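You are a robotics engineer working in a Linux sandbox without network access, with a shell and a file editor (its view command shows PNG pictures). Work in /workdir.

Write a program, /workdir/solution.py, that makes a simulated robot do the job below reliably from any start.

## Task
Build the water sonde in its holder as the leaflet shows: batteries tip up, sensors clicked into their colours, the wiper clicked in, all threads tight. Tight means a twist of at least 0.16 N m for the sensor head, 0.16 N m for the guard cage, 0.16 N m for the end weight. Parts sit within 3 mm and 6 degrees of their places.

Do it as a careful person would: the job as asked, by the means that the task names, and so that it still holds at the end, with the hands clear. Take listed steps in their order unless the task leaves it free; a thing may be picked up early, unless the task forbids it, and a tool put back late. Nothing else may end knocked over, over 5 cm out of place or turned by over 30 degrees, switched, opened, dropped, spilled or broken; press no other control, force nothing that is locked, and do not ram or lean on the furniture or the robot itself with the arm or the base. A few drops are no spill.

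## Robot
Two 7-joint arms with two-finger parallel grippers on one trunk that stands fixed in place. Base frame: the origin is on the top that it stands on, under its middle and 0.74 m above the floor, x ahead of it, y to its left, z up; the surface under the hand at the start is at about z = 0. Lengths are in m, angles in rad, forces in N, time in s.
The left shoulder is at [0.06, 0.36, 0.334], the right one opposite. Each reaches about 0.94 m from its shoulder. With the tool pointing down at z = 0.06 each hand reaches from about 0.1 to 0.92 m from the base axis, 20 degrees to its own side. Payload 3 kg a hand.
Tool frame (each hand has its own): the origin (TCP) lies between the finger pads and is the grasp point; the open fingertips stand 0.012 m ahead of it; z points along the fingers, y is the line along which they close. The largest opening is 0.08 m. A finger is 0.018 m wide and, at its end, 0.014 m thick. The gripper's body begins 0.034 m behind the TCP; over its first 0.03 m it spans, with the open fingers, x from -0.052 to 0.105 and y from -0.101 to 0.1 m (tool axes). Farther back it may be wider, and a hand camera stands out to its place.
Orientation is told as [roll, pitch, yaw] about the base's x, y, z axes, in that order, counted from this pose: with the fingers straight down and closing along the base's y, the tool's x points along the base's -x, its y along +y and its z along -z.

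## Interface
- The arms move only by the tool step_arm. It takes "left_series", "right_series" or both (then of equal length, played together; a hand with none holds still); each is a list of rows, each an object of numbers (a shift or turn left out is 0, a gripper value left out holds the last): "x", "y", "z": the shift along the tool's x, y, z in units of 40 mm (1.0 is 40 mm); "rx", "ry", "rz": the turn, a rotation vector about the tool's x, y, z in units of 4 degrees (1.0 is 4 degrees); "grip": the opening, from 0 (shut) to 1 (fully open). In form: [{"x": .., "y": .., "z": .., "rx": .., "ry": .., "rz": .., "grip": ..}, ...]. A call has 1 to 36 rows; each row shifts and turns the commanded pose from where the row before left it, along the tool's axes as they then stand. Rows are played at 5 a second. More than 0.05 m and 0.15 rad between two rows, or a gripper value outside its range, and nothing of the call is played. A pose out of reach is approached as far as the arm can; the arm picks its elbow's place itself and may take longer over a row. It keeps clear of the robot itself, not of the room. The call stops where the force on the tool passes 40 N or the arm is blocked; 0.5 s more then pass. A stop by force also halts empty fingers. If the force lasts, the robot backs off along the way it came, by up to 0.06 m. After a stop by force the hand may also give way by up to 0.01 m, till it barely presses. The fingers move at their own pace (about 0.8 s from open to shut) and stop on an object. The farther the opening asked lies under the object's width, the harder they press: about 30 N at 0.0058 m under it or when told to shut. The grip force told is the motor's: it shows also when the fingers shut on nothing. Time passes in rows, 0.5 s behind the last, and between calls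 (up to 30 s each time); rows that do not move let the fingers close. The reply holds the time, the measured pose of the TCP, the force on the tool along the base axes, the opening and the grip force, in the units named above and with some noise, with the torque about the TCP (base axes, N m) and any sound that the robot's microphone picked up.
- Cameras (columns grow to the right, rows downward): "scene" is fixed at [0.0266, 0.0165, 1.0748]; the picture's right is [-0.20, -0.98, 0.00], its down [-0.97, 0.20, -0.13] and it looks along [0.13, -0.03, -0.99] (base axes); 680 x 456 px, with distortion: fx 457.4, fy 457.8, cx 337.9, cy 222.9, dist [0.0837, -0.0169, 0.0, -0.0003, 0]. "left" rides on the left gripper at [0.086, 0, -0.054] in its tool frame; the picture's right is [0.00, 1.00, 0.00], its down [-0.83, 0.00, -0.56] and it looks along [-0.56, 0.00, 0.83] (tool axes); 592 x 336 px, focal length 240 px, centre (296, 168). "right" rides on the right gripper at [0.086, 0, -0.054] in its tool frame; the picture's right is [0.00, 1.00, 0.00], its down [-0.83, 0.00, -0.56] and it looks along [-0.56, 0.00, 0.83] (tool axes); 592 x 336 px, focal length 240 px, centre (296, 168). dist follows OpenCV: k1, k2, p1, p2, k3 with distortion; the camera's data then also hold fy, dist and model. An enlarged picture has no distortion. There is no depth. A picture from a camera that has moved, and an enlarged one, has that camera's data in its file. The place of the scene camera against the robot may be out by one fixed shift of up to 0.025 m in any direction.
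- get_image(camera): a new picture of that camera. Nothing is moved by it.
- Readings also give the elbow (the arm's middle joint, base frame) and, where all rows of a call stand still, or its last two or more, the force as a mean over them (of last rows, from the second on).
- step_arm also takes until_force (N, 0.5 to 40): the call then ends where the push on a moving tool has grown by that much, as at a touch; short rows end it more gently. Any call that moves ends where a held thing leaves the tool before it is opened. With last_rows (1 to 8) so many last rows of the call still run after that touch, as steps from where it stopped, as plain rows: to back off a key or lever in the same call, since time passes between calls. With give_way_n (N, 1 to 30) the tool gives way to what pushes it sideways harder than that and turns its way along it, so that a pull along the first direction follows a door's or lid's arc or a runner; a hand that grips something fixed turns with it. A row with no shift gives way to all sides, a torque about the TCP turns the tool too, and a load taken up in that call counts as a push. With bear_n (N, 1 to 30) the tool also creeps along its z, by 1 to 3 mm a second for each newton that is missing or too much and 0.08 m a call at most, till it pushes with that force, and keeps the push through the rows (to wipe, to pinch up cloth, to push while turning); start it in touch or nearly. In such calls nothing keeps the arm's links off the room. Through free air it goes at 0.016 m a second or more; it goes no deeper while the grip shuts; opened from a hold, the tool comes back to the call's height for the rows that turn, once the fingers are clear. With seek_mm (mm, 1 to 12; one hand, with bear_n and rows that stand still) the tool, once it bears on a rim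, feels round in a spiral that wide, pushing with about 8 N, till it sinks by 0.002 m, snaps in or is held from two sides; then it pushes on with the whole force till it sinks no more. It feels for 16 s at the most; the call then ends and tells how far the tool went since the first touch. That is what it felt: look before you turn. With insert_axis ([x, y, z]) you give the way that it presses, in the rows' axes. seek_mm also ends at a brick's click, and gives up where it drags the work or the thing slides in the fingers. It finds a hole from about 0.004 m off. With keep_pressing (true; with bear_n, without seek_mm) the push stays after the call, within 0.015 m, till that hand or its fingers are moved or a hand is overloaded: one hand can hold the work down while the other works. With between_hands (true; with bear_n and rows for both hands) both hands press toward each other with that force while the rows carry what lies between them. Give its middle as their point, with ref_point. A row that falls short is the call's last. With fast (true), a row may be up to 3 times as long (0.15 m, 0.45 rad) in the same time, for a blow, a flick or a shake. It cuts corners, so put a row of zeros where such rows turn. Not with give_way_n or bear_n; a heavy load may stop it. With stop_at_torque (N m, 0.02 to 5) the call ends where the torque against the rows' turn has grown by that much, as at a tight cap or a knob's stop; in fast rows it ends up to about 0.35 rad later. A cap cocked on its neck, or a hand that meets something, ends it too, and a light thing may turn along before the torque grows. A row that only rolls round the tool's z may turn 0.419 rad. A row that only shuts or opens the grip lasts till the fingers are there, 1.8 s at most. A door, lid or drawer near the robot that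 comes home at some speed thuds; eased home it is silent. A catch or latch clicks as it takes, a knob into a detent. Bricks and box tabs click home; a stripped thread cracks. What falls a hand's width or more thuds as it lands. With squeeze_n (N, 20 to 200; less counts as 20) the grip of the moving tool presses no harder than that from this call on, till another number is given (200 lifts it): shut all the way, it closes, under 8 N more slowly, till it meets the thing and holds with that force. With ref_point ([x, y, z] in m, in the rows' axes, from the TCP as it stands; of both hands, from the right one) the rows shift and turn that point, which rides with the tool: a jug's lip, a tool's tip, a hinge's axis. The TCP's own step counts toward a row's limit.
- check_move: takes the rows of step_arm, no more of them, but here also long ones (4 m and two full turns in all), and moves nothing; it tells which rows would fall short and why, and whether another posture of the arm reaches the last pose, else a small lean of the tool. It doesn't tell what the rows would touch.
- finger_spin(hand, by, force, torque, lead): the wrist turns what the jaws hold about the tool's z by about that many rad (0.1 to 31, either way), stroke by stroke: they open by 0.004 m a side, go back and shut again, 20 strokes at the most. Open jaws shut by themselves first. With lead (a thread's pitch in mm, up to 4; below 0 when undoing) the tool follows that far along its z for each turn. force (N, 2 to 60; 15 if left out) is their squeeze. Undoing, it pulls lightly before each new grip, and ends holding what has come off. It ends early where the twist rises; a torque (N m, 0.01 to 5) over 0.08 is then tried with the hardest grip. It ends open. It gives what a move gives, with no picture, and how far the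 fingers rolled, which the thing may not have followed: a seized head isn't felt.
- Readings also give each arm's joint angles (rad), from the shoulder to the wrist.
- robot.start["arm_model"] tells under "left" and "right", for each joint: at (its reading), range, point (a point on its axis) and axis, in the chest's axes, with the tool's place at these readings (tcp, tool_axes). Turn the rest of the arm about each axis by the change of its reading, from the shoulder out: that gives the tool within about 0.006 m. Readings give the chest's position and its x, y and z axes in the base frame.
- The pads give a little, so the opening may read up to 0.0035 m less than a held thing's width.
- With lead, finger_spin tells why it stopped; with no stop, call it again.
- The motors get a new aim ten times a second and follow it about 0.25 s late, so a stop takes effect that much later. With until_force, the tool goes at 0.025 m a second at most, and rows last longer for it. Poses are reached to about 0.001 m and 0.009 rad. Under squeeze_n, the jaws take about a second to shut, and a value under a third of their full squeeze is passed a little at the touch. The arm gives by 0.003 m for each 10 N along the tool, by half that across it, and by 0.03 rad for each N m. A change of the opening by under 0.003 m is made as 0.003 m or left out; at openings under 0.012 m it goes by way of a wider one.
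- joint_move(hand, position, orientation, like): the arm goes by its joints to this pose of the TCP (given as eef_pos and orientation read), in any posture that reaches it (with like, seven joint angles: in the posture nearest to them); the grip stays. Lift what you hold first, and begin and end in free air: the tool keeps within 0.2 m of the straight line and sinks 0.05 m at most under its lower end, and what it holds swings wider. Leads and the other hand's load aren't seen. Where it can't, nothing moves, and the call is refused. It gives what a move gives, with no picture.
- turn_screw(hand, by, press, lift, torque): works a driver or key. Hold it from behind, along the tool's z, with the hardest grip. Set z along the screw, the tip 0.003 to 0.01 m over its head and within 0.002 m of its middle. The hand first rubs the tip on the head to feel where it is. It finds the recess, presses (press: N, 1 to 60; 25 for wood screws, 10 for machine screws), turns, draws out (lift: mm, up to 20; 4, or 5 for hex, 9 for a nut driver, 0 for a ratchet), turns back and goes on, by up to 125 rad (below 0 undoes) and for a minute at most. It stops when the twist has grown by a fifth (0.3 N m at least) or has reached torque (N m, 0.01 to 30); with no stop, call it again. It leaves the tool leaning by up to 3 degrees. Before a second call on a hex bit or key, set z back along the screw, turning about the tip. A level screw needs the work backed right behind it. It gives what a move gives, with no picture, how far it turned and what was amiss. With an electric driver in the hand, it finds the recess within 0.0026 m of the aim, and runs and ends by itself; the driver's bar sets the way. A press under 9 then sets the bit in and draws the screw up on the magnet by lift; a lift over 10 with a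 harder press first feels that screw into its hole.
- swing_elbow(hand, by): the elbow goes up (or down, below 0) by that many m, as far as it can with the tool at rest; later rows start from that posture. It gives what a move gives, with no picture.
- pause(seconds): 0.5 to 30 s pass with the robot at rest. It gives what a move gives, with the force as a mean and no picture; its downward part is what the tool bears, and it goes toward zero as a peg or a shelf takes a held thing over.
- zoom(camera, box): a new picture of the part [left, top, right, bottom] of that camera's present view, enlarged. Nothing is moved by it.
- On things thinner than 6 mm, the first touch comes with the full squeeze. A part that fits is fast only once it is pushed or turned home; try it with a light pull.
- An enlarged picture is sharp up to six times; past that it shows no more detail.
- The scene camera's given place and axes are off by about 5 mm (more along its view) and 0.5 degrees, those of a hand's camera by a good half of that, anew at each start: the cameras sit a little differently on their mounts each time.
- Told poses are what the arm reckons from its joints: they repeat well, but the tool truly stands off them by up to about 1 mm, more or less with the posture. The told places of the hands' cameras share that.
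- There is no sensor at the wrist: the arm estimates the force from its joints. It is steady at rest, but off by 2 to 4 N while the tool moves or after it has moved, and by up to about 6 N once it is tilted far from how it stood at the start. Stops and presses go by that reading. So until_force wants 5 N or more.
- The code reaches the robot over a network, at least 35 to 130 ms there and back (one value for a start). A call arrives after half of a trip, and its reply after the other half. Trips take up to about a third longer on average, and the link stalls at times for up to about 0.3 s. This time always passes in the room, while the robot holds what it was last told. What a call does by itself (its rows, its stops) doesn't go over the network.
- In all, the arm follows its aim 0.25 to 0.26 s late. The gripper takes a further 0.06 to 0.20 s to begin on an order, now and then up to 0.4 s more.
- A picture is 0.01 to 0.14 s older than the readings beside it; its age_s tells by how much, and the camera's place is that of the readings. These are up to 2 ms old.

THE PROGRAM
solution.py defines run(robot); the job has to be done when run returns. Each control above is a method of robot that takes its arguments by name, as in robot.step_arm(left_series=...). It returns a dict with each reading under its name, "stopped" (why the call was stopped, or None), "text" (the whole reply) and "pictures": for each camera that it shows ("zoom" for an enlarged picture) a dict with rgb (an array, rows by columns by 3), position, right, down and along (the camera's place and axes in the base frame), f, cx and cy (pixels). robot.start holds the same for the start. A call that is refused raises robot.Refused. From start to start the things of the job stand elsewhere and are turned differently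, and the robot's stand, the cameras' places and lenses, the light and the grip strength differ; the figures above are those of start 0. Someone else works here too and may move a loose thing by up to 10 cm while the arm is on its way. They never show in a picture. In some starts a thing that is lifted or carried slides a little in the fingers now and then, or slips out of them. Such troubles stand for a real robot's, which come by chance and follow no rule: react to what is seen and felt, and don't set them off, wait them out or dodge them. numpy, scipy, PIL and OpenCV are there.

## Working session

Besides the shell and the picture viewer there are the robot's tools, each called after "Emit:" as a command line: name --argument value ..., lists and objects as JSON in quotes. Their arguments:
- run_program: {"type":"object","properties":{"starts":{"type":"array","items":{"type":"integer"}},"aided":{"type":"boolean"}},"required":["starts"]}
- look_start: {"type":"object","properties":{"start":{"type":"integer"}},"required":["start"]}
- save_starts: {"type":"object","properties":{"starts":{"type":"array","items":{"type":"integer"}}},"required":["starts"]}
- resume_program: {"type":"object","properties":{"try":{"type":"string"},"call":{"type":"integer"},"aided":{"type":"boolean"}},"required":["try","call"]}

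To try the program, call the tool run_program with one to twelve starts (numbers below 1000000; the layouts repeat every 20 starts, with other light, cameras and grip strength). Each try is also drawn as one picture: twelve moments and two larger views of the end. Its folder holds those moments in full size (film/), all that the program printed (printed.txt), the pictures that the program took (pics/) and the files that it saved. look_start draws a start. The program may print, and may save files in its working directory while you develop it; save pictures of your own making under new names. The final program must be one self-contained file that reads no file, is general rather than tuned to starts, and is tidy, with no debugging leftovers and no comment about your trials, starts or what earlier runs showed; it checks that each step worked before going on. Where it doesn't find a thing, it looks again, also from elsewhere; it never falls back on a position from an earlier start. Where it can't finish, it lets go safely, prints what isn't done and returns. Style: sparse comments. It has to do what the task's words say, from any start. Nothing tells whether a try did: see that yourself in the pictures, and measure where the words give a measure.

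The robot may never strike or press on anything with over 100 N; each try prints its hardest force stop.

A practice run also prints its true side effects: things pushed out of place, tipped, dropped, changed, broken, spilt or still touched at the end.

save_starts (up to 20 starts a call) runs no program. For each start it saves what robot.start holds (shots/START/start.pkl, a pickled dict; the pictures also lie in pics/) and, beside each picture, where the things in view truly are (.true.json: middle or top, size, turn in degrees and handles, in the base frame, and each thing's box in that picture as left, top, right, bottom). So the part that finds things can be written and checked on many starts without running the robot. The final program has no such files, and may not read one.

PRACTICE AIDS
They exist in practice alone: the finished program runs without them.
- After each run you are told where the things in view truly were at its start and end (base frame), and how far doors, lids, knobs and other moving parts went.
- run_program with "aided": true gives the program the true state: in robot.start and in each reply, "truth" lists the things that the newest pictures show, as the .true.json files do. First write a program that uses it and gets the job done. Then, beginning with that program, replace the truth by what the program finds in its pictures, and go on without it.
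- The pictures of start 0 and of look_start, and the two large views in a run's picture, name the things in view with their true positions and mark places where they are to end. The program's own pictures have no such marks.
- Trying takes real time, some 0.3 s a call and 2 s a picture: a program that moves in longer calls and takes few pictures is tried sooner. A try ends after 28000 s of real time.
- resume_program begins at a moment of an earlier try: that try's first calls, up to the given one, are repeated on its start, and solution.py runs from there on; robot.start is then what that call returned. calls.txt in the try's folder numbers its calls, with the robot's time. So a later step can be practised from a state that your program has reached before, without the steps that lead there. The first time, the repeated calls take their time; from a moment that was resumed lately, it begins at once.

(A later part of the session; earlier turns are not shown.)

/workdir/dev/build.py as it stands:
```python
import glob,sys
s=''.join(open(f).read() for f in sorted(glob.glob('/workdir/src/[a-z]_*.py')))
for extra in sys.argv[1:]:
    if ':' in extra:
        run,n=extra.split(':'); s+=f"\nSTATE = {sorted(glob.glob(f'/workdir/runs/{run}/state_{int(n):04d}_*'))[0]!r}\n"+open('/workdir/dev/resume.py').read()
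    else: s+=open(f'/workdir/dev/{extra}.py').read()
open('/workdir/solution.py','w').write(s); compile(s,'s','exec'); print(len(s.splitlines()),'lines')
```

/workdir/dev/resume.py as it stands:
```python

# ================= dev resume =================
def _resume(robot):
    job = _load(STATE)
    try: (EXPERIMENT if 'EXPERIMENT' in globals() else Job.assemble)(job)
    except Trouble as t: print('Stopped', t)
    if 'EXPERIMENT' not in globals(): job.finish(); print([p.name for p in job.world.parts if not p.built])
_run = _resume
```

```bash
cd /workdir && python3 dev/build.py hooks && cat dev/hooks.py | head -80 && cat dev/lg.sh
```

```text
2117 lines


# ================= dev hooks =================
import pickle, time, functools, traceback
np.set_printoptions(precision=1, suppress=True, linewidth=200)
_LOG = open('log.txt', 'w'); _FITS = open('fits.pkl', 'wb'); _S = dict(n=0, depth=0, truth=None, pic=0, job=None)
_KN = {'battery housing':HOUSING,'green battery':BATTERY,'drying capsule':CAPSULE,'sensor head':HEAD,'acidity sensor':SENSORS[0],'conductivity sensor':SENSORS[1],'oxygen sensor':SENSORS[2],'turbidity sensor':SENSORS[3],'wiper':WIPER,'guard cage':CAGE,'end weight':WEIGHT}
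def _log(*a):
    j = _S['job']; print(f"[{_S['n']} {j.link.readings['clock'] if j else 0:.0f}s]", *a, file=_LOG, flush=True)
_call = Link.call
def _spy(self, control, **a):
    try: r = _call(self, control, **a)
    except Refused as e: _log('REFUSED', control, str(e)[:200], np.array(a.get('position', 0)) * 1e3, np.array(a.get('like', 0))); raise
    _S['n'] += 1
    if control == 'zoom': _S['truth'] = r.get('truth'); _S['pic'] += 1
    elif control != 'pause':
        h = a.get('hand') or ('left' if 'left_series' in a else 'right')
        rows = a.get(h + '_series', [])
        if r['stopped'] or r.get('heard') or any('rz' in x and len(x) == 1 and x['rz'] > 0 for x in rows) or control == 'finger_spin':
            _log('   ', h[0], control, len(rows), {k: v for k, v in a.items() if k in ('until_force','seek_mm','stop_at_torque')} or '', 'p', np.array(r[h+'_eef_pos'])*1e3, 'F', np.array(r[h+'_force']), 'Mz', r[h+'_moment'][2], 'q7', r[h+'_joint angles'][6], 'w', r[h+'_width'], 'g', r[h+'_grip_force'], (r['stopped'] or '').replace('the force on the tool changed by as much as','TOUCH').replace('stopped in ','')[:60], r.get('heard') or '', r.get('fingers rolled', ''))
    return r
Link.call = _spy
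def _terr(kind, pose):
    T = [x for x in _S['truth'] or [] if _KN.get(x['name']) is kind]
    if not T: return ''
    m = pose(kind.middle); x = min(T, key=lambda x: norm(m - x['centre']))
    return f"err {(m - x['centre'])*1e3} tilt {np.degrees(angle(pose.axis, Z)):.1f}/{x['tilt']} yaw {np.degrees(pose.yaw):.0f}/{x['yaw']:.0f}"
def _kname(kind): return next((k for k, v in _KN.items() if v is kind), 'holder')
_fit = fit_edges
def fit_edges(views, kind, pose, slack, frame=None, **k):
    r = _fit(views, kind, pose, slack, frame, **k)
    if not _S.get('quiet'):
        _log('  fit', _S['pic'], _kname(kind), f'{r[1]:.2f} moved', (r[0](kind.middle) - pose(kind.middle))*1e3, _terr(kind, r[0])); _dump(views, kind, pose, r[0])
    else: _S['quiet'].append(round(r[1], 2))
    return r
def _dump(views, kind, before, after, **k):
    names = {id(kk.bodies): n for n, kk in _KN.items()}
    pickle.dump(dict(pic=_S['pic'], kind=_kname(kind), before=(before.p, before.r), after=(after.p, after.r), truth=_S['truth'], **k,
        views=[(v.eye.p, v.eye.r, v.f, v.centre, [([(type(s).__name__, s.centre, s.half) for s in so], p.p, p.r) for so, p in v.screens]) for v in views]), _FITS); _FITS.flush()
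_held = fit_held
def fit_held(views, kind, tool, b):
    _S['quiet'] = [0]
    try: h = _held(views, kind, tool, b)
    finally: sh = _S.pop('quiet')[1:]
    _log('  held', _S['pic'], _kname(kind), sh[0], max(sh), sh.index(max(sh)), 'hold', h.p*1e3, 'd', (h.p - b.p)*1e3, 'deg', np.degrees(rotvec(h.r @ b.r.T)), _terr(kind, tool @ h))
    _dump(views, kind, tool @ b, tool @ h, tool=(tool.p, tool.r))
    return h
def _wrap(cls, name, show=None):
    f = getattr(cls, name)
    @functools.wraps(f)
    def g(self, *a, **k):
        t = time.process_time(); arg = ' '.join(getattr(x, 'name', '') for x in a).strip()
        if show is None: _log(name, arg)
        try: r = f(self, *a, **k)
        except Trouble as e:
            if not getattr(e, 'seen', 0): _log('!! TROUBLE in', name, ':', e); e.seen = 1
            raise
        if show: _log(' ', name, arg, show(r), f'cpu {time.process_time()-t:.1f}')
        return r
    setattr(cls, name, g)
def _way(w): return f"{w.arm.name} end {w.end.p*1e3} yaw {np.degrees(np.arctan2(-w.end.r[1,0],-w.end.r[0,0])):.0f} cost {w.cost:.2f} q {w.q}"
for _n in 'build search survey calibrate hand_over screw unscrew finish put_down find_on_thread'.split(): _wrap(Job, _n)
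_wrap(Job, 'touch_top', lambda r: f'high {r*1e3:.1f}')
for _n in 'fetch insert'.split(): _wrap(Job, _n, False)
_wrap(Job, 'plan_pick', lambda r: _way(r[0]) + str(r[1]))
_wrap(Job, 'plan_strokes', lambda r: _way(r[0]) + f' sweep {r[1]:.1f}')
_wrap(Job, 'plan_handover', lambda r: _way(r[1]) + f' giver {r[0]}')
_wrap(World, 'best', lambda r: f'{r[0]:.2f} ' + ('' if r[1] is None else f'{r[1].p*1e3} up {r[1].axis[2]:.0f}'))
_init = Job.__init__
def _i(self, robot): _init(self, robot); _S['job'] = self
Job.__init__ = _i
_prep = Job.prepare
def _p(self):
    _prep(self)
    pickle.dump(([(None if t.pose is None else (t.pose.p, t.pose.r), t.kind.length, t.name) for t in self.world.things], self.link.model, [a.q for a in self.arms]), open('world.pkl', 'wb'))
Job.prepare = _p
_KINDS = [HOLDER, HOUSING, CAPSULE, BATTERY, HEAD, *SENSORS, WIPER, CAGE, WEIGHT, *BLOCKS, LEAFLET]
_CLS = {c.__name__: c for c in (Pose, Thing, World, Way, Arm, Link, Chain, View, Job)}
class _P(pickle.Pickler):
    def persistent_id(self, o):
#!/bin/bash
# lg.sh run from-pattern lines : compact log
f=/workdir/runs/$1/log.txt
n=$(grep -n -m1 "$2" $f | cut -d: -f1)
tail -n +$n $f | python3 -c "
import sys,re
run=[]
for l in sys.stdin:
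    m=re.search(r'step_arm 1  p.* Mz (\S+) q7',l)
    if m: run.append(m.group(1)); continue
    if run: print('      steps Mz',*run); run=[]
    l=re.sub(r'\s+',' ',l); l=re.sub(r'\((left|right) hand\): ','',l); l=l.replace('was asked; the commanded pose now','').replace('step_arm ','').replace(\"{'until_force': \",'uf').replace(\"{'stop_at_torque': \",'tq').replace('the torque grew by the amount asked; the','TORQUE')
    l=re.sub(r' cpu \S+','',l)
    print(l[:${4:-170}])
" | grep -v "${5:-^$}" | head -${3:-60}
```

Emit:
run_program --starts '[111,201,202,203,204,206,207,208,210,213,215,219]' --aided true

```text
start 111: the program ran to its end; ended at 1587 s after 854 calls; force stops 0; side effects: none; picture: runs/036_start111/film.png
truly, at the start (base frame, m): battery housing middle [0.196, 0.054, 0.037], turned -114.0 degrees; green battery middle [0.185, 0.177, 0.025], turned -135.0 degrees; green battery middle [0.245, 0.191, 0.025], turned -47.0 degrees; green battery middle [0.584, 0.142, 0.025], turned -50.0 degrees; green battery middle [0.464, 0.149, 0.025], turned -109.0 degrees; drying capsule middle [0.37, 0.135, 0.036], turned -90.0 degrees; sensor head middle [0.261, -0.12, 0.029], turned 153.0 degrees; acidity sensor middle [0.224, -0.355, 0.032], turned -63.0 degrees; conductivity sensor middle [0.295, -0.369, 0.036], turned -63.0 degrees; oxygen sensor middle [0.245, -0.395, 0.04], turned -63.0 degrees; turbidity sensor middle [0.274, -0.329, 0.044], turned -63.0 degrees; wiper middle [0.469, -0.358, 0.006], turned -173.0 degrees; guard cage middle [0.508, -0.101, 0.029], turned 70.0 degrees; end weight middle [0.336, -0.25, 0.01], turned 174.0 degrees; leaflet middle [0.682, -0.097, 0.133], turned -91.0 degrees; sample bottle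 middle [0.76, -0.52, 0.068], turned -107.0 degrees
truly, at the end (base frame, m): battery housing middle [0.38, -0.1, 0.045], turned -180.0 degrees; green battery middle [0.395, -0.1, 0.073], turned 168.0 degrees; green battery middle [0.365, -0.101, 0.073], turned -169.0 degrees; sensor head middle [0.38, -0.1, 0.099], turned -165.0 degrees; acidity sensor middle [0.364, -0.105, 0.144], turned 103.0 degrees; conductivity sensor middle [0.385, -0.116, 0.148], turned 163.0 degrees; oxygen sensor middle [0.396, -0.096, 0.152], turned -3.0 degrees; turbidity sensor middle [0.376, -0.084, 0.156], turned 29.0 degrees; wiper middle [0.38, -0.1, 0.164], turned -166.0 degrees; guard cage middle [0.567, 0.249, 0.029], turned 169.0 degrees; end weight middle [0.336, -0.25, 0.01], turned 174.0 degrees
Trying again: the fingers missed the guard cage.
Trying again: the left fingers are stuck.
Trying again: the left fingers are stuck.
Trying again: the left fingers are stuck.
Trying again: the left fingers are stuck.
Trying again: the left fingers are stuck.
Trying again: the left fingers are stuck.
Trying again: the left fingers are stuck.
Trying again: the left fingers are stuck.
Trying again: the left fingers are stuck.
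Stopped: the guard cage could not be fitted.
Not done: guard cage, end weight.

start 201: the program ran to its end; ended at 1352 s after 710 calls; force stops 0; side effects: none; picture: runs/036_start201/film.png
truly, at the start (base frame, m): battery housing middle [0.382, 0.078, 0.037], turned -158.0 degrees; green battery middle [0.361, 0.345, 0.025], turned -70.0 degrees; green battery middle [0.468, -0.167, 0.025], turned -174.0 degrees; green battery middle [0.348, 0.295, 0.025], turned 109.0 degrees; green battery middle [0.315, 0.11, 0.025], turned -42.0 degrees; drying capsule middle [0.501, 0.137, 0.036], turned -87.0 degrees; sensor head middle [0.248, -0.107, 0.029], turned 7.0 degrees; acidity sensor middle [0.353, -0.271, 0.032], turned -96.0 degrees; conductivity sensor middle [0.404, -0.322, 0.036], turned -96.0 degrees; oxygen sensor middle [0.348, -0.316, 0.04], turned -96.0 degrees; turbidity sensor middle [0.408, -0.277, 0.044], turned -96.0 degrees; wiper middle [0.438, -0.533, 0.006], turned -71.0 degrees; guard cage middle [0.168, -0.222, 0.029], turned -164.0 degrees; end weight middle [0.511, -0.336, 0.01], turned -59.0 degrees; cell block middle [0.498, 0.182, 0.012], turned -87.0 degrees; leaflet middle [0.69, -0.131, 0.133], turned -86.0 degrees
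truly, at the end (base frame, m): battery housing middle [0.38, -0.101, 0.045], turned 180.0 degrees; green battery middle [0.396, -0.101, 0.073], turned -100.0 degrees; drying capsule middle [0.381, -0.101, 0.079], turned -86.0 degrees; sensor head middle [0.38, -0.101, 0.099], turned -1.0 degrees; acidity sensor middle [0.397, -0.101, 0.144], turned 143.0 degrees; conductivity sensor middle [0.381, -0.084, 0.148], turned -85.0 degrees; oxygen sensor middle [0.364, -0.1, 0.152], turned 83.0 degrees; turbidity sensor middle [0.408, -0.277, 0.044], turned -96.0 degrees; wiper middle [0.438, -0.533, 0.006], turned -71.0 degrees; guard cage middle [0.168, -0.222, 0.029], turned -164.0 degrees; end weight middle [0.511, -0.336, 0.01], turned -59.0 degrees
Trying again: the yellow sensor is not where it was.
Trying again: the yellow sensor is not where it was.
Trying again: the yellow sensor is not where it was.
Trying again: the yellow sensor is not where it was.
Trying again: the yellow sensor is not where it was.
Trying again: the yellow sensor is not where it was.
Trying again: the yellow sensor is not where it was.
Trying again: the green sensor is not where it was.
Trying again: the white sensor is not where it was.
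Trying again: the fingers missed the white sensor.
Trying again: the white sensor is not where it was.
Trying again: the fingers missed the white sensor.
Trying again: the fingers missed the white sensor.
Trying again: the white sensor is not where it was.
Trying again: the white sensor is not where it was.
Trying again: the white sensor is not where it was.
Trying again: the white sensor is not where it was.
Trying again: the white sensor is not where it was.
Stopped: the white sensor could not be fitted.
Not done: white sensor, wiper, guard cage, end weight.

start 202: the program ran to its end; ended at 1366 s after 693 calls; force stops 0; side effects: none; picture: runs/036_start202/film.png
truly, at the start (base frame, m): battery housing middle [0.409, 0.059, 0.037], turned -65.0 degrees; green battery middle [0.133, 0.111, 0.025], turned 10.0 degrees; green battery middle [0.307, 0.175, 0.025], turned -95.0 degrees; green battery middle [0.34, 0.133, 0.025], turned -35.0 degrees; green battery middle [0.403, 0.159, 0.025], turned 26.0 degrees; drying capsule middle [0.297, 0.32, 0.036], turned -97.0 degrees; sensor head middle [0.106, 0.189, 0.029], turned 84.0 degrees; acidity sensor middle [0.249, -0.183, 0.032], turned -100.0 degrees; conductivity sensor middle [0.296, -0.237, 0.036], turned -100.0 degrees; oxygen sensor middle [0.241, -0.227, 0.04], turned -100.0 degrees; turbidity sensor middle [0.304, -0.193, 0.044], turned -100.0 degrees; wiper middle [0.276, -0.348, 0.006], turned -89.0 degrees; guard cage middle [0.405, -0.124, 0.029], turned 94.0 degrees; end weight middle [0.108, 0.045, 0.01], turned -169.0 degrees; leaflet middle [0.586, 0.078, 0.133], turned -88.0 degrees; sample bottle middle [0.66, -0.37, 0.068], turned -107.0 degrees
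truly, at the end (base frame, m): battery housing middle [0.28, 0.05, 0.045], turned 1.0 degrees; sensor head middle [0.28, 0.05, 0.099], turned 18.0 degrees; acidity sensor middle [0.296, 0.055, 0.144], turned 67.0 degrees; conductivity sensor middle [0.275, 0.066, 0.148], turned 8.0 degrees; oxygen sensor middle [0.264, 0.045, 0.152], turned 23.0 degrees; turbidity sensor middle [0.285, 0.034, 0.156], turned 22.0 degrees; wiper middle [0.28, 0.05, 0.164], turned -161.0 degrees; guard cage middle [0.28, 0.05, 0.165], turned 158.0 degrees; end weight middle [0.28, 0.05, 0.218], turned -136.0 degrees
Trying again: the battery housing left the right hand.
Trying again: the guard cage has its plain end down.
The sonde is built.

start 203: the program ran to its end; ended at 1174 s after 659 calls; force stops 0; side effects: none; picture: runs/036_start203/film.png
truly, at the start (base frame, m): battery housing middle [0.458, 0.075, 0.037], turned -113.0 degrees; green battery middle [0.403, 0.292, 0.025], turned 9.0 degrees; green battery middle [0.447, -0.016, 0.025], turned -96.0 degrees; green battery middle [0.098, 0.181, 0.025], turned 22.0 degrees; green battery middle [0.441, 0.239, 0.025], turned 147.0 degrees; drying capsule middle [0.28, 0.191, 0.036], turned -108.0 degrees; sensor head middle [0.161, 0.045, 0.029], turned -3.0 degrees; acidity sensor middle [0.248, -0.279, 0.032], turned -102.0 degrees; conductivity sensor middle [0.294, -0.335, 0.036], turned -102.0 degrees; oxygen sensor middle [0.239, -0.323, 0.04], turned -102.0 degrees; turbidity sensor middle [0.303, -0.291, 0.044], turned -102.0 degrees; wiper middle [0.354, -0.137, 0.006], turned -73.0 degrees; guard cage middle [0.412, -0.289, 0.029], turned -127.0 degrees; end weight middle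 [0.17, -0.158, 0.01], turned 32.0 degrees; leaflet middle [0.638, -0.061, 0.133], turned -93.0 degrees; sample bottle middle [0.71, -0.42, 0.068], turned -107.0 degrees
truly, at the end (base frame, m): battery housing middle [0.33, 0.0, 0.045], turned -89.0 degrees; sensor head middle [0.33, 0.0, 0.099], turned -14.0 degrees; acidity sensor middle [0.346, -0.004, 0.144], turned -131.0 degrees; conductivity sensor middle [0.334, 0.016, 0.148], turned -12.0 degrees; oxygen sensor middle [0.314, 0.004, 0.152], turned 48.0 degrees; turbidity sensor middle [0.326, -0.016, 0.156], turned 63.0 degrees; wiper middle [0.33, 0.0, 0.164], turned -14.0 degrees; guard cage middle [0.33, 0.0, 0.165], turned 32.0 degrees; end weight middle [0.33, 0.0, 0.218], turned 63.0 degrees
Trying again: the battery left the right hand.
The sonde is built.

start 204: the program ran to its end; ended at 1276 s after 671 calls; force stops 0; side effects: none; picture: runs/036_start204/film.png
truly, at the start (base frame, m): battery housing middle [0.253, 0.283, 0.037], turned 44.0 degrees; green battery middle [0.569, 0.1, 0.025], turned -74.0 degrees; green battery middle [0.462, 0.01, 0.025], turned 38.0 degrees; green battery middle [0.419, -0.057, 0.025], turned 53.0 degrees; drying capsule middle [0.374, 0.072, 0.036], turned -99.0 degrees; sensor head middle [0.519, -0.149, 0.029], turned -112.0 degrees; acidity sensor middle [0.306, -0.438, 0.032], turned -72.0 degrees; conductivity sensor middle [0.373, -0.463, 0.036], turned -72.0 degrees; oxygen sensor middle [0.32, -0.48, 0.04], turned -72.0 degrees; turbidity sensor middle [0.359, -0.42, 0.044], turned -72.0 degrees; wiper middle [0.5, -0.471, 0.006], turned 111.0 degrees; guard cage middle [0.339, -0.319, 0.029], turned -106.0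 degrees; end weight middle [0.196, -0.189, 0.01], turned 101.0 degrees; sensor block middle [0.347, -0.471, 0.015], turned -72.0 degrees; cell block middle [0.38, 0.117, 0.012], turned -99.0 degrees; leaflet middle [0.673, -0.187, 0.133], turned -89.0 degrees
truly, at the end (base frame, m): battery housing middle [0.38, -0.15, 0.045], turned 1.0 degrees; green battery middle [0.365, -0.15, 0.073], turned -42.0 degrees; green battery middle [0.38, -0.135, 0.073], turned -7.0 degrees; sensor head middle [0.38, -0.15, 0.099], turned -180.0 degrees; acidity sensor middle [0.364, -0.15, 0.144], turned 139.0 degrees; conductivity sensor middle [0.38, -0.166, 0.148], turned -86.0 degrees; oxygen sensor middle [0.397, -0.15, 0.152], turned -12.0 degrees; turbidity sensor middle [0.38, -0.133, 0.156], turned -55.0 degrees; wiper middle [0.38, -0.15, 0.164], turned -176.0 degrees; guard cage middle [0.38, -0.15, 0.165], turned 125.0 degrees; end weight middle [0.38, -0.15, 0.218], turned 101.0 degrees
Trying again: the guard cage has its plain end down.
The sonde is built.

start 206: the program ran to its end; ended at 1316 s after 689 calls; force stops 0; side effects: none; picture: runs/036_start206/film.png
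truly, at the start (base frame, m): battery housing middle [0.439, 0.156, 0.037], turned -44.0 degrees; green battery middle [0.226, 0.023, 0.025], turned 81.0 degrees; green battery middle [0.17, 0.327, 0.025], turned 172.0 degrees; green battery middle [0.294, 0.107, 0.025], turned 131.0 degrees; green battery middle [0.109, 0.186, 0.025], turned 100.0 degrees; drying capsule middle [0.318, 0.172, 0.036], turned -82.0 degrees; sensor head middle [0.177, -0.04, 0.029], turned 56.0 degrees; acidity sensor middle [0.347, -0.21, 0.032], turned -59.0 degrees; conductivity sensor middle [0.418, -0.22, 0.036], turned -59.0 degrees; oxygen sensor middle [0.37, -0.248, 0.04], turned -59.0 degrees; turbidity sensor middle [0.395, -0.181, 0.044], turned -59.0 degrees; wiper middle [0.215, -0.19, 0.006], turned -47.0 degrees; guard cage middle [0.439, 0.036, 0.029], turned -53.0 degrees; end weight middle [0.424, -0.077, 0.01], turned 106.0 degrees; leaflet middle [0.637, 0.011, 0.133], turned -91.0 degrees; sample bottle middle [0.71, -0.42, 0.068], turned -107.0 degrees
truly, at the end (base frame, m): battery housing middle [0.33, 0.0, 0.045], turned -89.0 degrees; sensor head middle [0.33, 0.0, 0.099], turned 76.0 degrees; acidity sensor middle [0.334, 0.016, 0.144], turned -58.0 degrees; conductivity sensor middle [0.314, 0.004, 0.148], turned 47.0 degrees; oxygen sensor middle [0.326, -0.016, 0.152], turned 92.0 degrees; turbidity sensor middle [0.346, -0.004, 0.156], turned -31.0 degrees; wiper middle [0.33, 0.0, 0.164], turned -104.0 degrees; guard cage middle [0.33, 0.0, 0.165], turned -25.0 degrees; end weight middle [0.33, 0.0, 0.218], turned 151.0 degrees
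Trying again: the battery left the right hand.
Trying again: the guard cage has its plain end down.
The sonde is built.

start 207: the program ran to its end; ended at 1341 s after 709 calls; force stops 0; side effects: none; picture: runs/036_start207/film.png
truly, at the start (base frame, m): battery housing middle [0.496, 0.12, 0.037], turned -33.0 degrees; green battery middle [0.205, 0.166, 0.025], turned -88.0 degrees; green battery middle [0.27, 0.369, 0.025], turned 8.0 degrees; green battery middle [0.206, -0.006, 0.025], turned 108.0 degrees; green battery middle [0.259, 0.042, 0.025], turned -102.0 degrees; drying capsule middle [0.481, 0.259, 0.036], turned -103.0 degrees; sensor head middle [0.299, 0.177, 0.029], turned 1.0 degrees; acidity sensor middle [0.294, -0.142, 0.032], turned -89.0 degrees; conductivity sensor middle [0.351, -0.186, 0.036], turned -89.0 degrees; oxygen sensor middle [0.295, -0.187, 0.04], turned -89.0 degrees; turbidity sensor middle [0.35, -0.141, 0.044], turned -89.0 degrees; wiper middle [0.287, -0.007, 0.006], turned 136.0 degrees; guard cage middle [0.406, -0.044, 0.029], turned 22.0 degrees; end weight middle [0.211, -0.335, 0.01], turned 53.0 degrees; leaflet middle [0.681, 0.083, 0.133], turned -88.0 degrees; cell block middle [0.492, 0.303, 0.012], turned -103.0 degrees
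truly, at the end (base frame, m): battery housing middle [0.38, 0.05, 0.045], turned 1.0 degrees; drying capsule middle [0.38, 0.05, 0.079], turned -117.0 degrees; sensor head middle [0.38, 0.05, 0.099], turned -44.0 degrees; acidity sensor middle [0.392, 0.039, 0.144], turned -163.0 degrees; conductivity sensor middle [0.391, 0.062, 0.148], turned 48.0 degrees; oxygen sensor middle [0.368, 0.061, 0.152], turned -14.0 degrees; turbidity sensor middle [0.369, 0.038, 0.156], turned 2.0 degrees; wiper middle [0.38, 0.05, 0.164], turned 136.0 degrees; guard cage middle [0.38, 0.05, 0.165], turned -104.0 degrees; end weight middle [0.38, 0.05, 0.218], turned -7.0 degrees
Trying again: the fingers missed the battery housing.
Trying again: the guard cage has its plain end down.
The sonde is built.

start 208: the program ran to its end; ended at 1192 s after 667 calls; force stops 0; side effects: none; picture: runs/036_start208/film.png
truly, at the start (base frame, m): battery housing middle [0.343, -0.089, 0.037], turned 121.0 degrees; green battery middle [0.21, 0.159, 0.025], turned 70.0 degrees; green battery middle [0.382, 0.161, 0.025], turned 66.0 degrees; green battery middle [0.146, 0.137, 0.025], turned 45.0 degrees; green battery middle [0.357, 0.416, 0.025], turned 154.0 degrees; drying capsule middle [0.246, 0.261, 0.036], turned -89.0 degrees; sensor head middle [0.277, 0.155, 0.029], turned 98.0 degrees; acidity sensor middle [0.242, -0.245, 0.032], turned -90.0 degrees; conductivity sensor middle [0.298, -0.29, 0.036], turned -90.0 degrees; oxygen sensor middle [0.242, -0.29, 0.04], turned -90.0 degrees; turbidity sensor middle [0.298, -0.245, 0.044], turned -90.0 degrees; wiper middle [0.142, 0.042, 0.006], turned -48.0 degrees; guard cage middle [0.155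, -0.212, 0.029], turned 79.0 degrees; end weight middle [0.393, -0.222, 0.01], turned -129.0 degrees; leaflet middle [0.551, 0.059, 0.133], turned -83.0 degrees; sample bottle middle [0.66, -0.42, 0.068], turned -107.0 degrees
truly, at the end (base frame, m): battery housing middle [0.28, 0.0, 0.045], turned -179.0 degrees; sensor head middle [0.28, 0.0, 0.099], turned 152.0 degrees; acidity sensor middle [0.265, 0.008, 0.144], turned 93.0 degrees; conductivity sensor middle [0.272, -0.015, 0.148], turned 108.0 degrees; oxygen sensor middle [0.295, -0.008, 0.152], turned -117.0 degrees; turbidity sensor middle [0.288, 0.015, 0.156], turned -43.0 degrees; wiper middle [0.28, 0.0, 0.164], turned 152.0 degrees; guard cage middle [0.28, 0.0, 0.165], turned 153.0 degrees; end weight middle [0.28, 0.0, 0.218], turned -82.0 degrees
Trying again: the guard cage has its plain end down.
The sonde is built.

start 210: the program ran to its end; ended at 1215 s after 649 calls; force stops 0; side effects: none; picture: runs/036_start210/film.png
truly, at the start (base frame, m): battery housing middle [0.181, 0.063, 0.037], turned 97.0 degrees; green battery middle [0.33, 0.178, 0.025], turned -33.0 degrees; green battery middle [0.477, 0.117, 0.025], turned 59.0 degrees; green battery middle [0.614, 0.188, 0.025], turned 86.0 degrees; green battery middle [0.393, 0.248, 0.025], turned 111.0 degrees; drying capsule middle [0.337, 0.026, 0.036], turned -119.0 degrees; sensor head middle [0.302, -0.22, 0.029], turned 14.0 degrees; acidity sensor middle [0.246, -0.326, 0.032], turned -88.0 degrees; conductivity sensor middle [0.304, -0.369, 0.036], turned -88.0 degrees; oxygen sensor middle [0.248, -0.371, 0.04], turned -88.0 degrees; turbidity sensor middle [0.302, -0.324, 0.044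], turned -88.0 degrees; wiper middle [0.443, -0.319, 0.006], turned -165.0 degrees; guard cage middle [0.477, -0.514, 0.029], turned 60.0 degrees; end weight middle [0.489, -0.016, 0.01], turned 111.0 degrees; leaflet middle [0.679, -0.122, 0.133], turned -95.0 degrees; sample bottle middle [0.76, -0.52, 0.068], turned -107.0 degrees
truly, at the end (base frame, m): battery housing middle [0.38, -0.1, 0.045], turned 91.0 degrees; green battery middle [0.365, -0.1, 0.073], turned 117.0 degrees; sensor head middle [0.38, -0.1, 0.099], turned 45.0 degrees; acidity sensor middle [0.391, -0.088, 0.144], turned -86.0 degrees; conductivity sensor middle [0.368, -0.088, 0.148], turned 33.0 degrees; oxygen sensor middle [0.368, -0.111, 0.152], turned 3.0 degrees; turbidity sensor middle [0.391, -0.111, 0.156], turned 138.0 degrees; wiper middle [0.38, -0.1, 0.164], turned -134.0 degrees; guard cage middle [0.38, -0.1, 0.165], turned 90.0 degrees; end weight middle [0.38, -0.1, 0.218], turned 142.0 degrees
The sonde is built.

start 213: the program ran to its end; ended at 1323 s after 613 calls; force stops 0; side effects: none; picture: runs/036_start213/film.png
truly, at the start (base frame, m): battery housing middle [0.408, -0.051, 0.037], turned -125.0 degrees; green battery middle [0.155, 0.243, 0.025], turned -85.0 degrees; green battery middle [0.433, 0.088, 0.025], turned 76.0 degrees; green battery middle [0.359, 0.186, 0.025], turned -163.0 degrees; green battery middle [0.158, -0.017, 0.025], turned -143.0 degrees; drying capsule middle [0.256, 0.175, 0.036], turned -87.0 degrees; sensor head middle [0.323, 0.071, 0.029], turned 82.0 degrees; acidity sensor middle [0.142, -0.194, 0.032], turned -70.0 degrees; conductivity sensor middle [0.21, -0.218, 0.036], turned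 -70.0 degrees; oxygen sensor middle [0.157, -0.237, 0.04], turned -70.0 degrees; turbidity sensor middle [0.195, -0.175, 0.044], turned -70.0 degrees; wiper middle [0.428, -0.186, 0.006], turned 151.0 degrees; guard cage middle [0.381, -0.349, 0.029], turned -125.0 degrees; end weight middle [0.34, -0.17, 0.01], turned -65.0 degrees; leaflet middle [0.591, 0.033, 0.133], turned -89.0 degrees; sample bottle middle [0.66, -0.47, 0.068], turned -107.0 degrees
truly, at the end (base frame, m): battery housing middle [0.28, -0.05, 0.045], turned -180.0 degrees; sensor head middle [0.28, -0.05, 0.099], turned 75.0 degrees; acidity sensor middle [0.284, -0.034, 0.144], turned -55.0 degrees; conductivity sensor middle [0.264, -0.046, 0.148], turned 64.0 degrees; oxygen sensor middle [0.276, -0.066, 0.152], turned 155.0 degrees; turbidity sensor middle [0.195, -0.175, 0.044], turned -70.0 degrees; wiper middle [0.428, -0.186, 0.006], turned 151.0 degrees; guard cage middle [0.381, -0.349, 0.029], turned -125.0 degrees; end weight middle [0.34, -0.17, 0.01], turned -65.0 degrees
Trying again: the fingers missed the sensor head.
Trying again: the white sensor keeps moving.
Trying again: the white sensor keeps moving.
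Trying again: the fingers missed the white sensor.
Trying again: the white sensor keeps moving.
Trying again: the fingers missed the white sensor.
Trying again: the fingers missed the white sensor.
Trying again: the fingers missed the white sensor.
Trying again: the fingers missed the white sensor.
Trying again: the fingers missed the white sensor.
Trying again: the fingers missed the white sensor.
Stopped: the white sensor could not be fitted.
Not done: white sensor, wiper, guard cage, end weight.

start 215: the program ran to its end; ended at 1165 s after 646 calls; force stops 1, the hardest at 40 N; side effects: none; picture: runs/036_start215/film.png
truly, at the start (base frame, m): battery housing middle [0.462, -0.035, 0.037], turned -106.0 degrees; green battery middle [0.439, 0.135, 0.025], turned 160.0 degrees; green battery middle [0.214, -0.083, 0.025], turned -160.0 degrees; green battery middle [0.272, 0.014, 0.025], turned -141.0 degrees; green battery middle [0.261, -0.032, 0.025], turned 145.0 degrees; drying capsule middle [0.255, 0.117, 0.036], turned -100.0 degrees; sensor head middle [0.141, -0.134, 0.029], turned 142.0 degrees; acidity sensor middle [0.347, -0.29, 0.032], turned -68.0 degrees; conductivity sensor middle [0.415, -0.311, 0.036], turned -68.0 degrees; oxygen sensor middle [0.363, -0.332, 0.04], turned -68.0 degrees; turbidity sensor middle [0.399, -0.27, 0.044], turned -68.0 degrees; wiper middle [0.216, -0.527, 0.006], turned 88.0 degrees; guard cage middle [0.426, -0.15, 0.029], turned 121.0 degrees; end weight middle [0.239, -0.249, 0.01], turned -43.0 degrees; leaflet middle [0.615, -0.069, 0.133], turned -91.0 degrees; sensor block middle [0.389, -0.322, 0.015], turned -68.0 degrees
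truly, at the end (base frame, m): battery housing middle [0.33, -0.1, 0.045], turned -89.0 degrees; sensor head middle [0.33, -0.1, 0.099], turned -163.0 degrees; acidity sensor middle [0.314, -0.105, 0.144], turned 54.0 degrees; conductivity sensor middle [0.335, -0.116, 0.148], turned 113.0 degrees; oxygen sensor middle [0.346, -0.095, 0.152], turned -37.0 degrees; turbidity sensor middle [0.325, -0.084, 0.156], turned -21.0 degrees; wiper middle [0.33, -0.1, 0.164], turned -161.0 degrees; guard cage middle [0.33, -0.1, 0.165], turned 151.0 degrees; end weight middle [0.33, -0.1, 0.218], turned -9.0 degrees
The sonde is built.

start 219: the program ran to its end; ended at 1289 s after 677 calls; force stops 0; side effects: none; picture: runs/036_start219/film.png
truly, at the start (base frame, m): battery housing middle [0.489, -0.047, 0.037], turned -116.0 degrees; green battery middle [0.378, 0.452, 0.025], turned -16.0 degrees; green battery middle [0.435, 0.167, 0.025], turned -23.0 degrees; green battery middle [0.383, 0.144, 0.025], turned -91.0 degrees; drying capsule middle [0.434, 0.286, 0.036], turned -67.0 degrees; sensor head middle [0.252, 0.096, 0.029], turned -10.0 degrees; acidity sensor middle [0.334, -0.114, 0.032], turned -111.0 degrees; conductivity sensor middle [0.37, -0.177, 0.036], turned -111.0 degrees; oxygen sensor middle [0.318, -0.156, 0.04], turned -111.0 degrees; turbidity sensor middle [0.386, -0.135, 0.044], turned -111.0 degrees; wiper middle [0.292, -0.358, 0.006], turned 23.0 degrees; guard cage middle [0.498, 0.079, 0.029], turned -47.0 degrees; end weight middle [0.22, -0.01, 0.01], turned 73.0 degrees; leaflet middle [0.683, -0.053, 0.133], turned -93.0 degrees; cell block middle [0.416, 0.327, 0.012], turned -67.0 degrees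; sample bottle middle [0.76, -0.37, 0.068], turned -107.0 degrees
truly, at the end (base frame, m): battery housing middle [0.38, 0.05, 0.045], turned -89.0 degrees; sensor head middle [0.38, 0.05, 0.099], turned 16.0 degrees; conductivity sensor middle [0.376, 0.066, 0.148], turned -7.0 degrees; oxygen sensor middle [0.364, 0.045, 0.152], turned 10.0 degrees; turbidity sensor middle [0.384, 0.034, 0.156], turned -112.0 degrees; wiper middle [0.38, 0.05, 0.164], turned 15.0 degrees; guard cage middle [0.38, 0.05, 0.165], turned 21.0 degrees; end weight middle [0.38, 0.05, 0.218], turned 113.0 degrees
Trying again: the guard cage has its plain end down.
Trying again: the end weight left the left hand.
The sonde is built.
```

```bash
cd /workdir && dev/lg.sh 036_start111 "build guard cage" 70 220
```

```text
[484 954s] build guard cage 
[484 954s] plan_pick guard cage left end [518.7 -61.2 36.2] yaw -108 cost 1.35 q [ 0.7 0.4 0.1 2.3 0. -0.1 -1.1](0.0, (-25, -15, 0), 0.02) 
[489 962s] best guard cage 0.74 [524. -55.4 29. ] up 0 
[489 962s] fit 76 guard cage 0.75 moved [-0.6 0.2 0. ] err [-0.3 -0.9 0. ] tilt 90.0/90 yaw -19/70 
[492 969s] !! TROUBLE in fetch : the fingers missed the guard cage 
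[494 973s] find_on_thread guard cage 
[494 973s] search guard cage 
[502 988s] best guard cage 0.69 [ 482.2 -225.6 29. ] up 0 
[502 988s] plan_pick guard cage right end [ 484.4 -215.9 37. ] yaw 77 cost 0.55 q [ 0.3 0.1 0. 2.6 0. 0.5 -1. ](0.0, (0, 0, 0), 0.02) 
[507 996s] best guard cage 0.81 [ 482.2 -224. 29. ] up 0 
[507 996s] fit 78 guard cage 0.72 moved [ 0. -0.1 0. ] err [0.2 0.9 0. ] tilt 90.0/90 yaw 167/167 
[511 1006s] hand_over right guard cage 
[511 1006s] plan_handover right guard cage left end [419.8 248.9 207.8] yaw -34 cost 0.29 q [-0.3 0. 0.2 2.4 0.6 1.5 -1. ] giver [ 1.1 0.4 -0. 2.3 0.4 -0.2 -0.2] 
[520 1021s] !! TROUBLE in hand_over : the left fingers are stuck 
[526 1027s] put_down 
[532 1046s] r 33 uf6} p [527.2 229.6 36.6] F [0.1 1.4 0.8] Mz 0.44 q7 0.356 w 0.0567 g 26.8 row 33 TOUCH  
[540 1055s] plan_pick guard cage right end [527.2 229.6 36.6] yaw 32 cost 0.50 q [0.9 0.9 0. 1.3 0. 1. 0.3](0.0, (0, 0, 0), 0.02) 
[544 1058s] best guard cage 0.80 [599.4 280.8 29. ] up 0 
[544 1058s] fit 79 guard cage 0.79 moved [ 0.4 -0.4 0. ] err [0.8 0.7 0. ] tilt 90.0/90 yaw -57/122 
[548 1068s] hand_over right guard cage 
[548 1068s] plan_handover right guard cage left end [419.8 248.9 207.8] yaw -34 cost 0.29 q [-0.3 0. 0.2 2.4 0.6 1.5 -1. ] giver [ 1.1 0.4 -0. 2.3 0.4 -0.2 -0.2] 
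[556 1083s] !! TROUBLE in hand_over : the left fingers are stuck 
[562 1089s] put_down 
[576 1116s] plan_pick guard cage right end [551.9 213.2 36.9] yaw 77 cost 0.50 q [ 0.9 0.9 0. 1.2 -0. 1. -0.5](0.0, (0, 0, 0), 0.02) 
[580 1119s] best guard cage 0.76 [561.8 299.5 29. ] up 0 
[580 1119s] fit 80 guard cage 0.76 moved [0.8 1.3 0. ] err [-0.4 0.8 0. ] tilt 90.0/90 yaw -12/168 
[584 1128s] hand_over right guard cage 
[584 1128s] plan_handover right guard cage left end [419.8 248.9 207.8] yaw -34 cost 0.29 q [-0.3 0. 0.2 2.4 0.6 1.5 -1. ] giver [ 1.1 0.4 -0. 2.3 0.4 -0.2 -0.2] 
[592 1144s] !! TROUBLE in hand_over : the left fingers are stuck 
[598 1150s] put_down 
[605 1170s] r 33 uf6} p [ 467.5 -367.4 37. ] F [-0.4 0.8 -0.1] Mz 0.37 q7 0.712 w 0.0563 g 26.9 row 33 TOUCH  
[613 1180s] plan_pick guard cage right end [ 467.5 -367.4 37. ] yaw -56 cost 0.51 q [-0. -0. -0. 2.7 0. 0.4 1. ](0.0, (0, 0, 0), 0.02) 
[617 1184s] best guard cage 0.81 [ 460.9 -360.3 29. ] up 0 
[617 1184s] fit 81 guard cage 0.78 moved [ 0.4 -0.5 0. ] err [ 0. -1.2 0. ] tilt 90.0/90 yaw 34/33 
[621 1193s] hand_over right guard cage 
[621 1193s] plan_handover right guard cage left end [419.8 248.9 207.8] yaw -34 cost 0.30 q [-0.3 0. 0.2 2.4 0.6 1.5 -1. ] giver [ 1.1 0.4 -0. 2.3 0.4 -0.2 -0.2] 
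[630 1211s] !! TROUBLE in hand_over : the left fingers are stuck 
[636 1217s] put_down 
[642 1235s] r 33 uf6} p [552.9 212.8 36.5] F [-0.8 1.6 -0.4] Mz 0.29 q7 -0.511 w 0.0563 g 27.4 row 33 TOUCH  
[650 1246s] plan_pick guard cage right end [552.9 212.8 36.5] yaw 78 cost 0.50 q [ 0.9 0.9 0. 1.2 -0. 1. -0.5](0.0, (0, 0, 0), 0.02) 
[654 1249s] best guard cage 0.84 [565.3 299.6 29. ] up 0 
[654 1249s] fit 82 guard cage 0.76 moved [ 0.3 -0.7 0. ] err [0.2 0.6 0. ] tilt 90.0/90 yaw -11/169 
[658 1259s] hand_over right guard cage 
[658 1259s] plan_handover right guard cage left end [419.8 248.9 207.8] yaw -34 cost 0.29 q [-0.3 0. 0.2 2.4 0.6 1.5 -1. ] giver [ 1.1 0.4 -0. 2.3 0.4 -0.2 -0.2] 
[666 1272s] !! TROUBLE in hand_over : the left fingers are stuck 
[672 1278s] put_down 
[679 1298s] r 33 uf6} p [ 467.7 -367. 37.3] F [-1.3 0.5 -0.6] Mz 0.26 q7 0.686 w 0.0567 g 26.7 row 33 TOUCH  
[687 1310s] plan_pick guard cage right end [ 467.7 -367. 37.3] yaw -56 cost 0.51 q [-0. -0. -0. 2.7 0. 0.4 1. ](0.0, (0, 0, 0), 0.02) 
[691 1314s] best guard cage 0.87 [ 519.3 -440.1 29. ] up 0 
[691 1314s] fit 83 guard cage 0.81 moved [0.2 0.3 0. ] err [ 0.4 -0.3 0. ] tilt 90.0/90 yaw -146/34 
[695 1323s] hand_over right guard cage 
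[695 1323s] plan_handover right guard cage left end [419.8 248.9 207.8] yaw -34 cost 0.29 q [-0.3 0. 0.2 2.4 0.6 1.5 -1. ] giver [ 1.1 0.4 -0. 2.3 0.4 -0.2 -0.2] 
[704 1338s] !! TROUBLE in hand_over : the left fingers are stuck 
[710 1344s] put_down 
[717 1364s] r 33 uf6} p [ 467.8 -366.6 37.1] F [-0.3 0.9 -0.8] Mz 0.31 q7 0.661 w 0.0567 g 26.9 row 33 TOUCH  
[725 1375s] plan_pick guard cage right end [ 467.8 -366.6 37.1] yaw -56 cost 0.51 q [-0. -0. -0. 2.7 0. 0.4 1. ](0.0, (0, 0, 0), 0.02) 
[729 1379s] best guard cage 0.80 [ 466.4 -354.5 29. ] up 0 
[729 1379s] fit 84 guard cage 0.79 moved [ 0.3 -1. 0. ] err [0.3 0.2 0. ] tilt 90.0/90 yaw 34/34 
[733 1388s] hand_over right guard cage 
[733 1388s] plan_handover right guard cage left end [419.8 248.9 207.8] yaw -34 cost 0.29 q [-0.3 0. 0.2 2.4 0.6 1.5 -1. ] giver [ 1.1 0.4 -0. 2.3 0.4 -0.2 -0.2] 
[742 1403s] !! TROUBLE in hand_over : the left fingers are stuck 
[748 1409s] put_down 
[755 1428s] r 33 uf6} p [ 467.7 -367.4 37. ] F [-0.1 0.2 0.7] Mz 0.21 q7 0.658 w 0.0563 g 26.9 row 33 TOUCH  
[763 1437s] plan_pick guard cage right end [ 467.7 -367.4 37. ] yaw -56 cost 0.51 q [-0. -0. -0. 2.7 0. 0.4 1. ](0.0, (0, 0, 0), 0.02) 
[767 1441s] best guard cage 0.88 [ 461.8 -359.3 29. ] up 0 
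[767 1441s] fit 85 guard cage 0.79 moved [ 0.6 -0.3 0. ] err [ 0.4 -0.2 0. ] tilt 90.0/90 yaw 35/34 
[771 1451s] hand_over right guard cage 
[771 1451s] plan_handover right guard cage left end [419.8 248.9 207.8] yaw -34 cost 0.29 q [-0.3 0. 0.2 2.4 0.6 1.5 -1. ] giver [ 1.1 0.4 -0. 2.3 0.4 -0.2 -0.2] 
[780 1466s] !! TROUBLE in hand_over : the left fingers are stuck 
[786 1473s] put_down 
```

```bash
cd /workdir && dev/lg.sh 036_start201 "build yellow sensor" 90 200
```

```text
[343 569s] build yellow sensor 
[343 569s] plan_pick yellow sensor left end [ 404.9 -318.2 62. ] yaw -135 cost 0.19 q [ 1.1 0.9 -0. 1.2 -0. 1.1 -1.3](0.003, (0, 0, 0), 0.02) 
[347 575s] best yellow sensor 0.26 [ 397.9 -310.5 35. ] up 0 
[347 575s] !! TROUBLE in fetch : the yellow sensor is not where it was 
[347 575s] find_on_thread yellow sensor 
[347 575s] search yellow sensor 
[355 590s] best yellow sensor 0.86 [ 406.5 -321.1 5. ] up 1 
[355 590s] plan_pick yellow sensor left end [ 408. -318.5 62. ] yaw -120 cost 0.28 q [ 1.1 0.9 0. 1.2 -0. 1.1 -1. ](0.003, (0, 0, 0), 0.02) 
[363 606s] best yellow sensor 0.21 [ 391. -314.5 35. ] up 0 
[363 606s] !! TROUBLE in fetch : the yellow sensor is not where it was 
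[363 606s] find_on_thread yellow sensor 
[363 606s] search yellow sensor 
[371 623s] best yellow sensor 0.89 [ 406.5 -321.8 5. ] up 1 
[371 623s] plan_pick yellow sensor left end [ 407.3 -318.9 62. ] yaw -105 cost 0.28 q [ 1.1 0.9 0. 1.2 -0. 1.1 -0.7](0.003, (0, 0, 0), 0.02) 
[379 641s] best yellow sensor 0.22 [ 398.3 -304.1 35. ] up 0 
[379 641s] !! TROUBLE in fetch : the yellow sensor is not where it was 
[379 641s] find_on_thread yellow sensor 
[379 641s] search yellow sensor 
[387 657s] best yellow sensor 0.89 [ 405.8 -322.6 5. ] up 1 
[387 657s] plan_pick yellow sensor left end [ 405.8 -319.6 62. ] yaw -90 cost 0.28 q [ 1.1 0.9 0. 1.2 -0. 1.1 -0.5](0.003, (0, 0, 0), 0.02) 
[395 674s] best yellow sensor 0.46 [ 422.7 -288.7 35. ] up 0 
[395 674s] !! TROUBLE in fetch : the yellow sensor is not where it was 
[395 674s] find_on_thread yellow sensor 
[395 674s] search yellow sensor 
[403 692s] best yellow sensor 0.91 [ 406.5 -321.1 5. ] up 1 
[403 692s] plan_pick yellow sensor left end [ 405.8 -318.2 62. ] yaw -75 cost 0.28 q [ 1.1 0.9 -0. 1.2 -0. 1.1 -0.2](0.003, (0, 0, 0), 0.02) 
[411 708s] best yellow sensor 0.47 [ 417.9 -286.8 35. ] up 0 
[411 708s] !! TROUBLE in fetch : the yellow sensor is not where it was 
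[411 708s] find_on_thread yellow sensor 
[411 708s] search yellow sensor 
[419 726s] best yellow sensor 0.89 [ 406.5 -321.8 5. ] up 1 
[419 726s] plan_pick yellow sensor left end [ 408.7 -323.9 62. ] yaw 135 cost 0.28 q [ 1.1 0.9 -0. 1.1 0. 1.1 -2.8](0.003, (0, 0, 0), 0.02) 
[427 743s] best yellow sensor 0.00 
[427 743s] !! TROUBLE in fetch : the yellow sensor is not where it was 
[427 743s] find_on_thread yellow sensor 
[427 743s] search yellow sensor 
[435 762s] best yellow sensor 0.87 [ 407.3 -321.8 5. ] up 1 
[435 762s] plan_pick yellow sensor left end [ 408.8 -324.4 62. ] yaw 120 cost 0.28 q [ 1.1 0.9 -0. 1.1 0. 1.1 -3.1](0.003, (0, 0, 0), 0.02) 
[443 779s] best yellow sensor 0.46 [ 405.8 -323.3 5. ] up 1 
[443 779s] !! TROUBLE in fetch : the yellow sensor is not where it was 
[443 779s] find_on_thread yellow sensor 
[443 779s] search yellow sensor 
[451 795s] best yellow sensor 0.88 [ 407.3 -321.8 5. ] up 1 
[451 795s] plan_pick yellow sensor left end [ 405.8 -319.2 62. ] yaw -60 cost 0.28 q [ 1.1 0.9 -0. 1.2 -0. 1.1 0.1](0.003, (0, 0, 0), 0.02) 
[459 814s] best yellow sensor 0.53 [ 404.3 -319.6 5. ] up 1 
[459 814s] fit 77 conductivity sensor 0.63 moved [-0.1 -1.7 0. ] err [ 0.2 0.8 -0.5] tilt 0.0/0 yaw 0/-96 
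[467 828s] held 78 conductivity sensor 0.66 0.66 0 hold [-3.7 0.4 55.9] d [-0.7 0.4 -1.1] deg [-0.3 -0.6 0. ] err [0.5 0.4 0.8] tilt 0.7/1 yaw -46/-82 
[467 828s] fit 78 sensor head 0.57 moved [0.9 0.9 0. ] err [1.2 0.9 0.4] tilt 0.0/0 yaw -1/-1 
[470 832s] held 79 conductivity sensor 0.63 0.63 0 hold [-3.1 0.3 55.8] d [-0.1 0.3 -1.2] deg [-0.1 -0.1 -0. ] err [-0.1 0.9 1. ] tilt 0.4/1 yaw -46/-82 
[470 832s] fit 79 sensor head 0.70 moved [-0. -0.3 0. ] err [1.1 0.6 0.4] tilt 0.0/0 yaw -1/-1 
[474 837s] l 8 uf8} p [379.3 -81.6 175. ] F [-0.8 1.7 3.4] Mz 0.06 q7 0.134 w 0.011 g 35.7 row 8 TOUCH  l 
[480 847s] l 16 uf8} p [382.3 -80.2 191.4] F [0.5 0.3 1.1] Mz 0.11 q7 0.131 w 0.0 g 27.5 row 15 TOUCH  
[481 850s] l 11 uf28} p [382.4 -80.7 190.2] F [-3.5 5.9 25.5] Mz 0.07 q7 0.127 w 0.0 g 27.2 snap 
[482 851s] touch_top yellow sensor high -0.1 
[482 851s] plan_pick green sensor left end [ 346.5 -312.2 70. ] yaw -75 cost -0.01 q [ 1.2 0.7 -0. 1.4 -0. 1. -0.1](0.003, (0, 0, 0), 0.02) 
[482 851s] build green sensor 
[482 851s] plan_pick green sensor left end [ 346.5 -312.2 70. ] yaw -75 cost -0.01 q [ 1.2 0.7 -0. 1.4 -0. 1. -0.1](0.003, (0, 0, 0), 0.02) 
[486 856s] best green sensor 0.50 [ 348.8 -315.8 5. ] up 1 
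[486 856s] !! TROUBLE in fetch : the green sensor is not where it was 
[486 856s] find_on_thread green sensor 
[486 856s] search green sensor 
[494 872s] best green sensor 0.88 [ 351. -315.8 5. ] up 1 
[494 872s] plan_pick green sensor left end [ 353.6 -314.3 70. ] yaw -150 cost 0.11 q [ 1.2 0.8 -0. 1.4 -0. 1. -1.5](0.003, (0, 0, 0), 0.02) 
[502 889s] best green sensor 0.75 [ 349.5 -315.8 5. ] up 1 
[502 889s] fit 82 oxygen sensor 0.83 moved [-0.9 -0.3 0. ] err [ 0.7 -0.1 -0.5] tilt 0.0/0 yaw 0/-96 
[509 904s] held 83 oxygen sensor 0.61 0.61 0 hold [-3.9 -0.1 63.7] d [-0.9 -0.1 -1.3] deg [ 0.1 -0.7 0. ] err [0.1 0.6 0.8] tilt 0.8/1 yaw 29/83 
[509 904s] fit 83 sensor head 0.57 moved [-0.5 0.3 0. ] err [0.6 1. 0.4] tilt 0.0/0 yaw -1/-1 
[512 908s] held 84 oxygen sensor 0.63 0.63 0 hold [-2.7 0.3 63.7] d [ 0.3 0.3 -1.3] deg [-0.1 0.3 -0. ] err [-0.2 0.3 1.8] tilt 1.3/1 yaw 29/83 
[512 908s] fit 84 sensor head 0.72 moved [0.3 0.4 0. ] err [0.9 1.4 0.4] tilt 0.0/0 yaw -1/-1 
[517 914s] l 7 uf8} p [ 362.1 -101.3 183.5] F [-0.9 0.3 1. ] Mz 0.05 q7 1.485 w 0.011 g 36.0 row 7 TOUCH  l 
[523 924s] l 16 uf8} p [360.6 -99.9 199.5] F [-0.3 1.7 0.4] Mz 0.03 q7 1.492 w 0.0 g 27.1 row 15 TOUCH  
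[524 927s] l 12 uf28} p [ 361.1 -100.8 198.3] F [-2. 5.8 24.7] Mz 0.14 q7 1.494 w 0.0 g 27.3 snap 
[525 928s] touch_top green sensor high 0.0 
[525 928s] build white sensor 
[525 928s] plan_pick white sensor left end [ 406.6 -275.3 78. ] yaw -15 cost 0.29 q [ 1.1 0.7 -0. 1.4 0. 1. 0.8](0.003, (0, 0, 0), 0.02) 
[529 933s] best white sensor 0.42 [ 396. -258.8 5. ] up 1 
[529 933s] !! TROUBLE in fetch : the white sensor is not where it was 
[529 933s] find_on_thread white sensor 
[529 933s] search white sensor 
[537 951s] best white sensor 0.79 [ 410.3 -276.1 5. ] up 1 
[537 951s] plan_pick white sensor left end [ 412.4 -273.9 78. ] yaw -135 cost 0.31 q [ 1.1 0.7 -0. 1.4 -0. 1. -1.3](0.003, (0, 0, 0), 0.02) 
[545 968s] best white sensor 0.64 [ 431.3 -255.8 5. ] up 1 
[545 968s] fit 87 turbidity sensor 0.24 moved [-0.5 -0.3 0. ] err [22.8 20.8 -0.5] tilt 0.0/0 yaw 0/-96 
[545 968s] plan_pick white sensor left end [ 432.9 -254. 78. ] yaw -135 cost 0.19 q [ 1. 0.7 -0. 1.5 -0. 1. -1.3](0.003, (0, 0, 0), 0.02) 
[548 972s] best white sensor 0.53 [ 433.8 -252.4 5. ] up 1 
[548 972s] fit 88 turbidity sensor 0.19 moved [-0.2 0.5 0. ] err [25.6 25.1 -0.5] tilt 0.0/0 yaw 0/-96 
[551 979s] !! TROUBLE in fetch : the fingers missed the white sensor 
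[553 982s] find_on_thread white sensor 
[553 982s] search white sensor 
[561 1000s] best white sensor 0.73 [ 409.6 -276.6 5. ] up 1 
```

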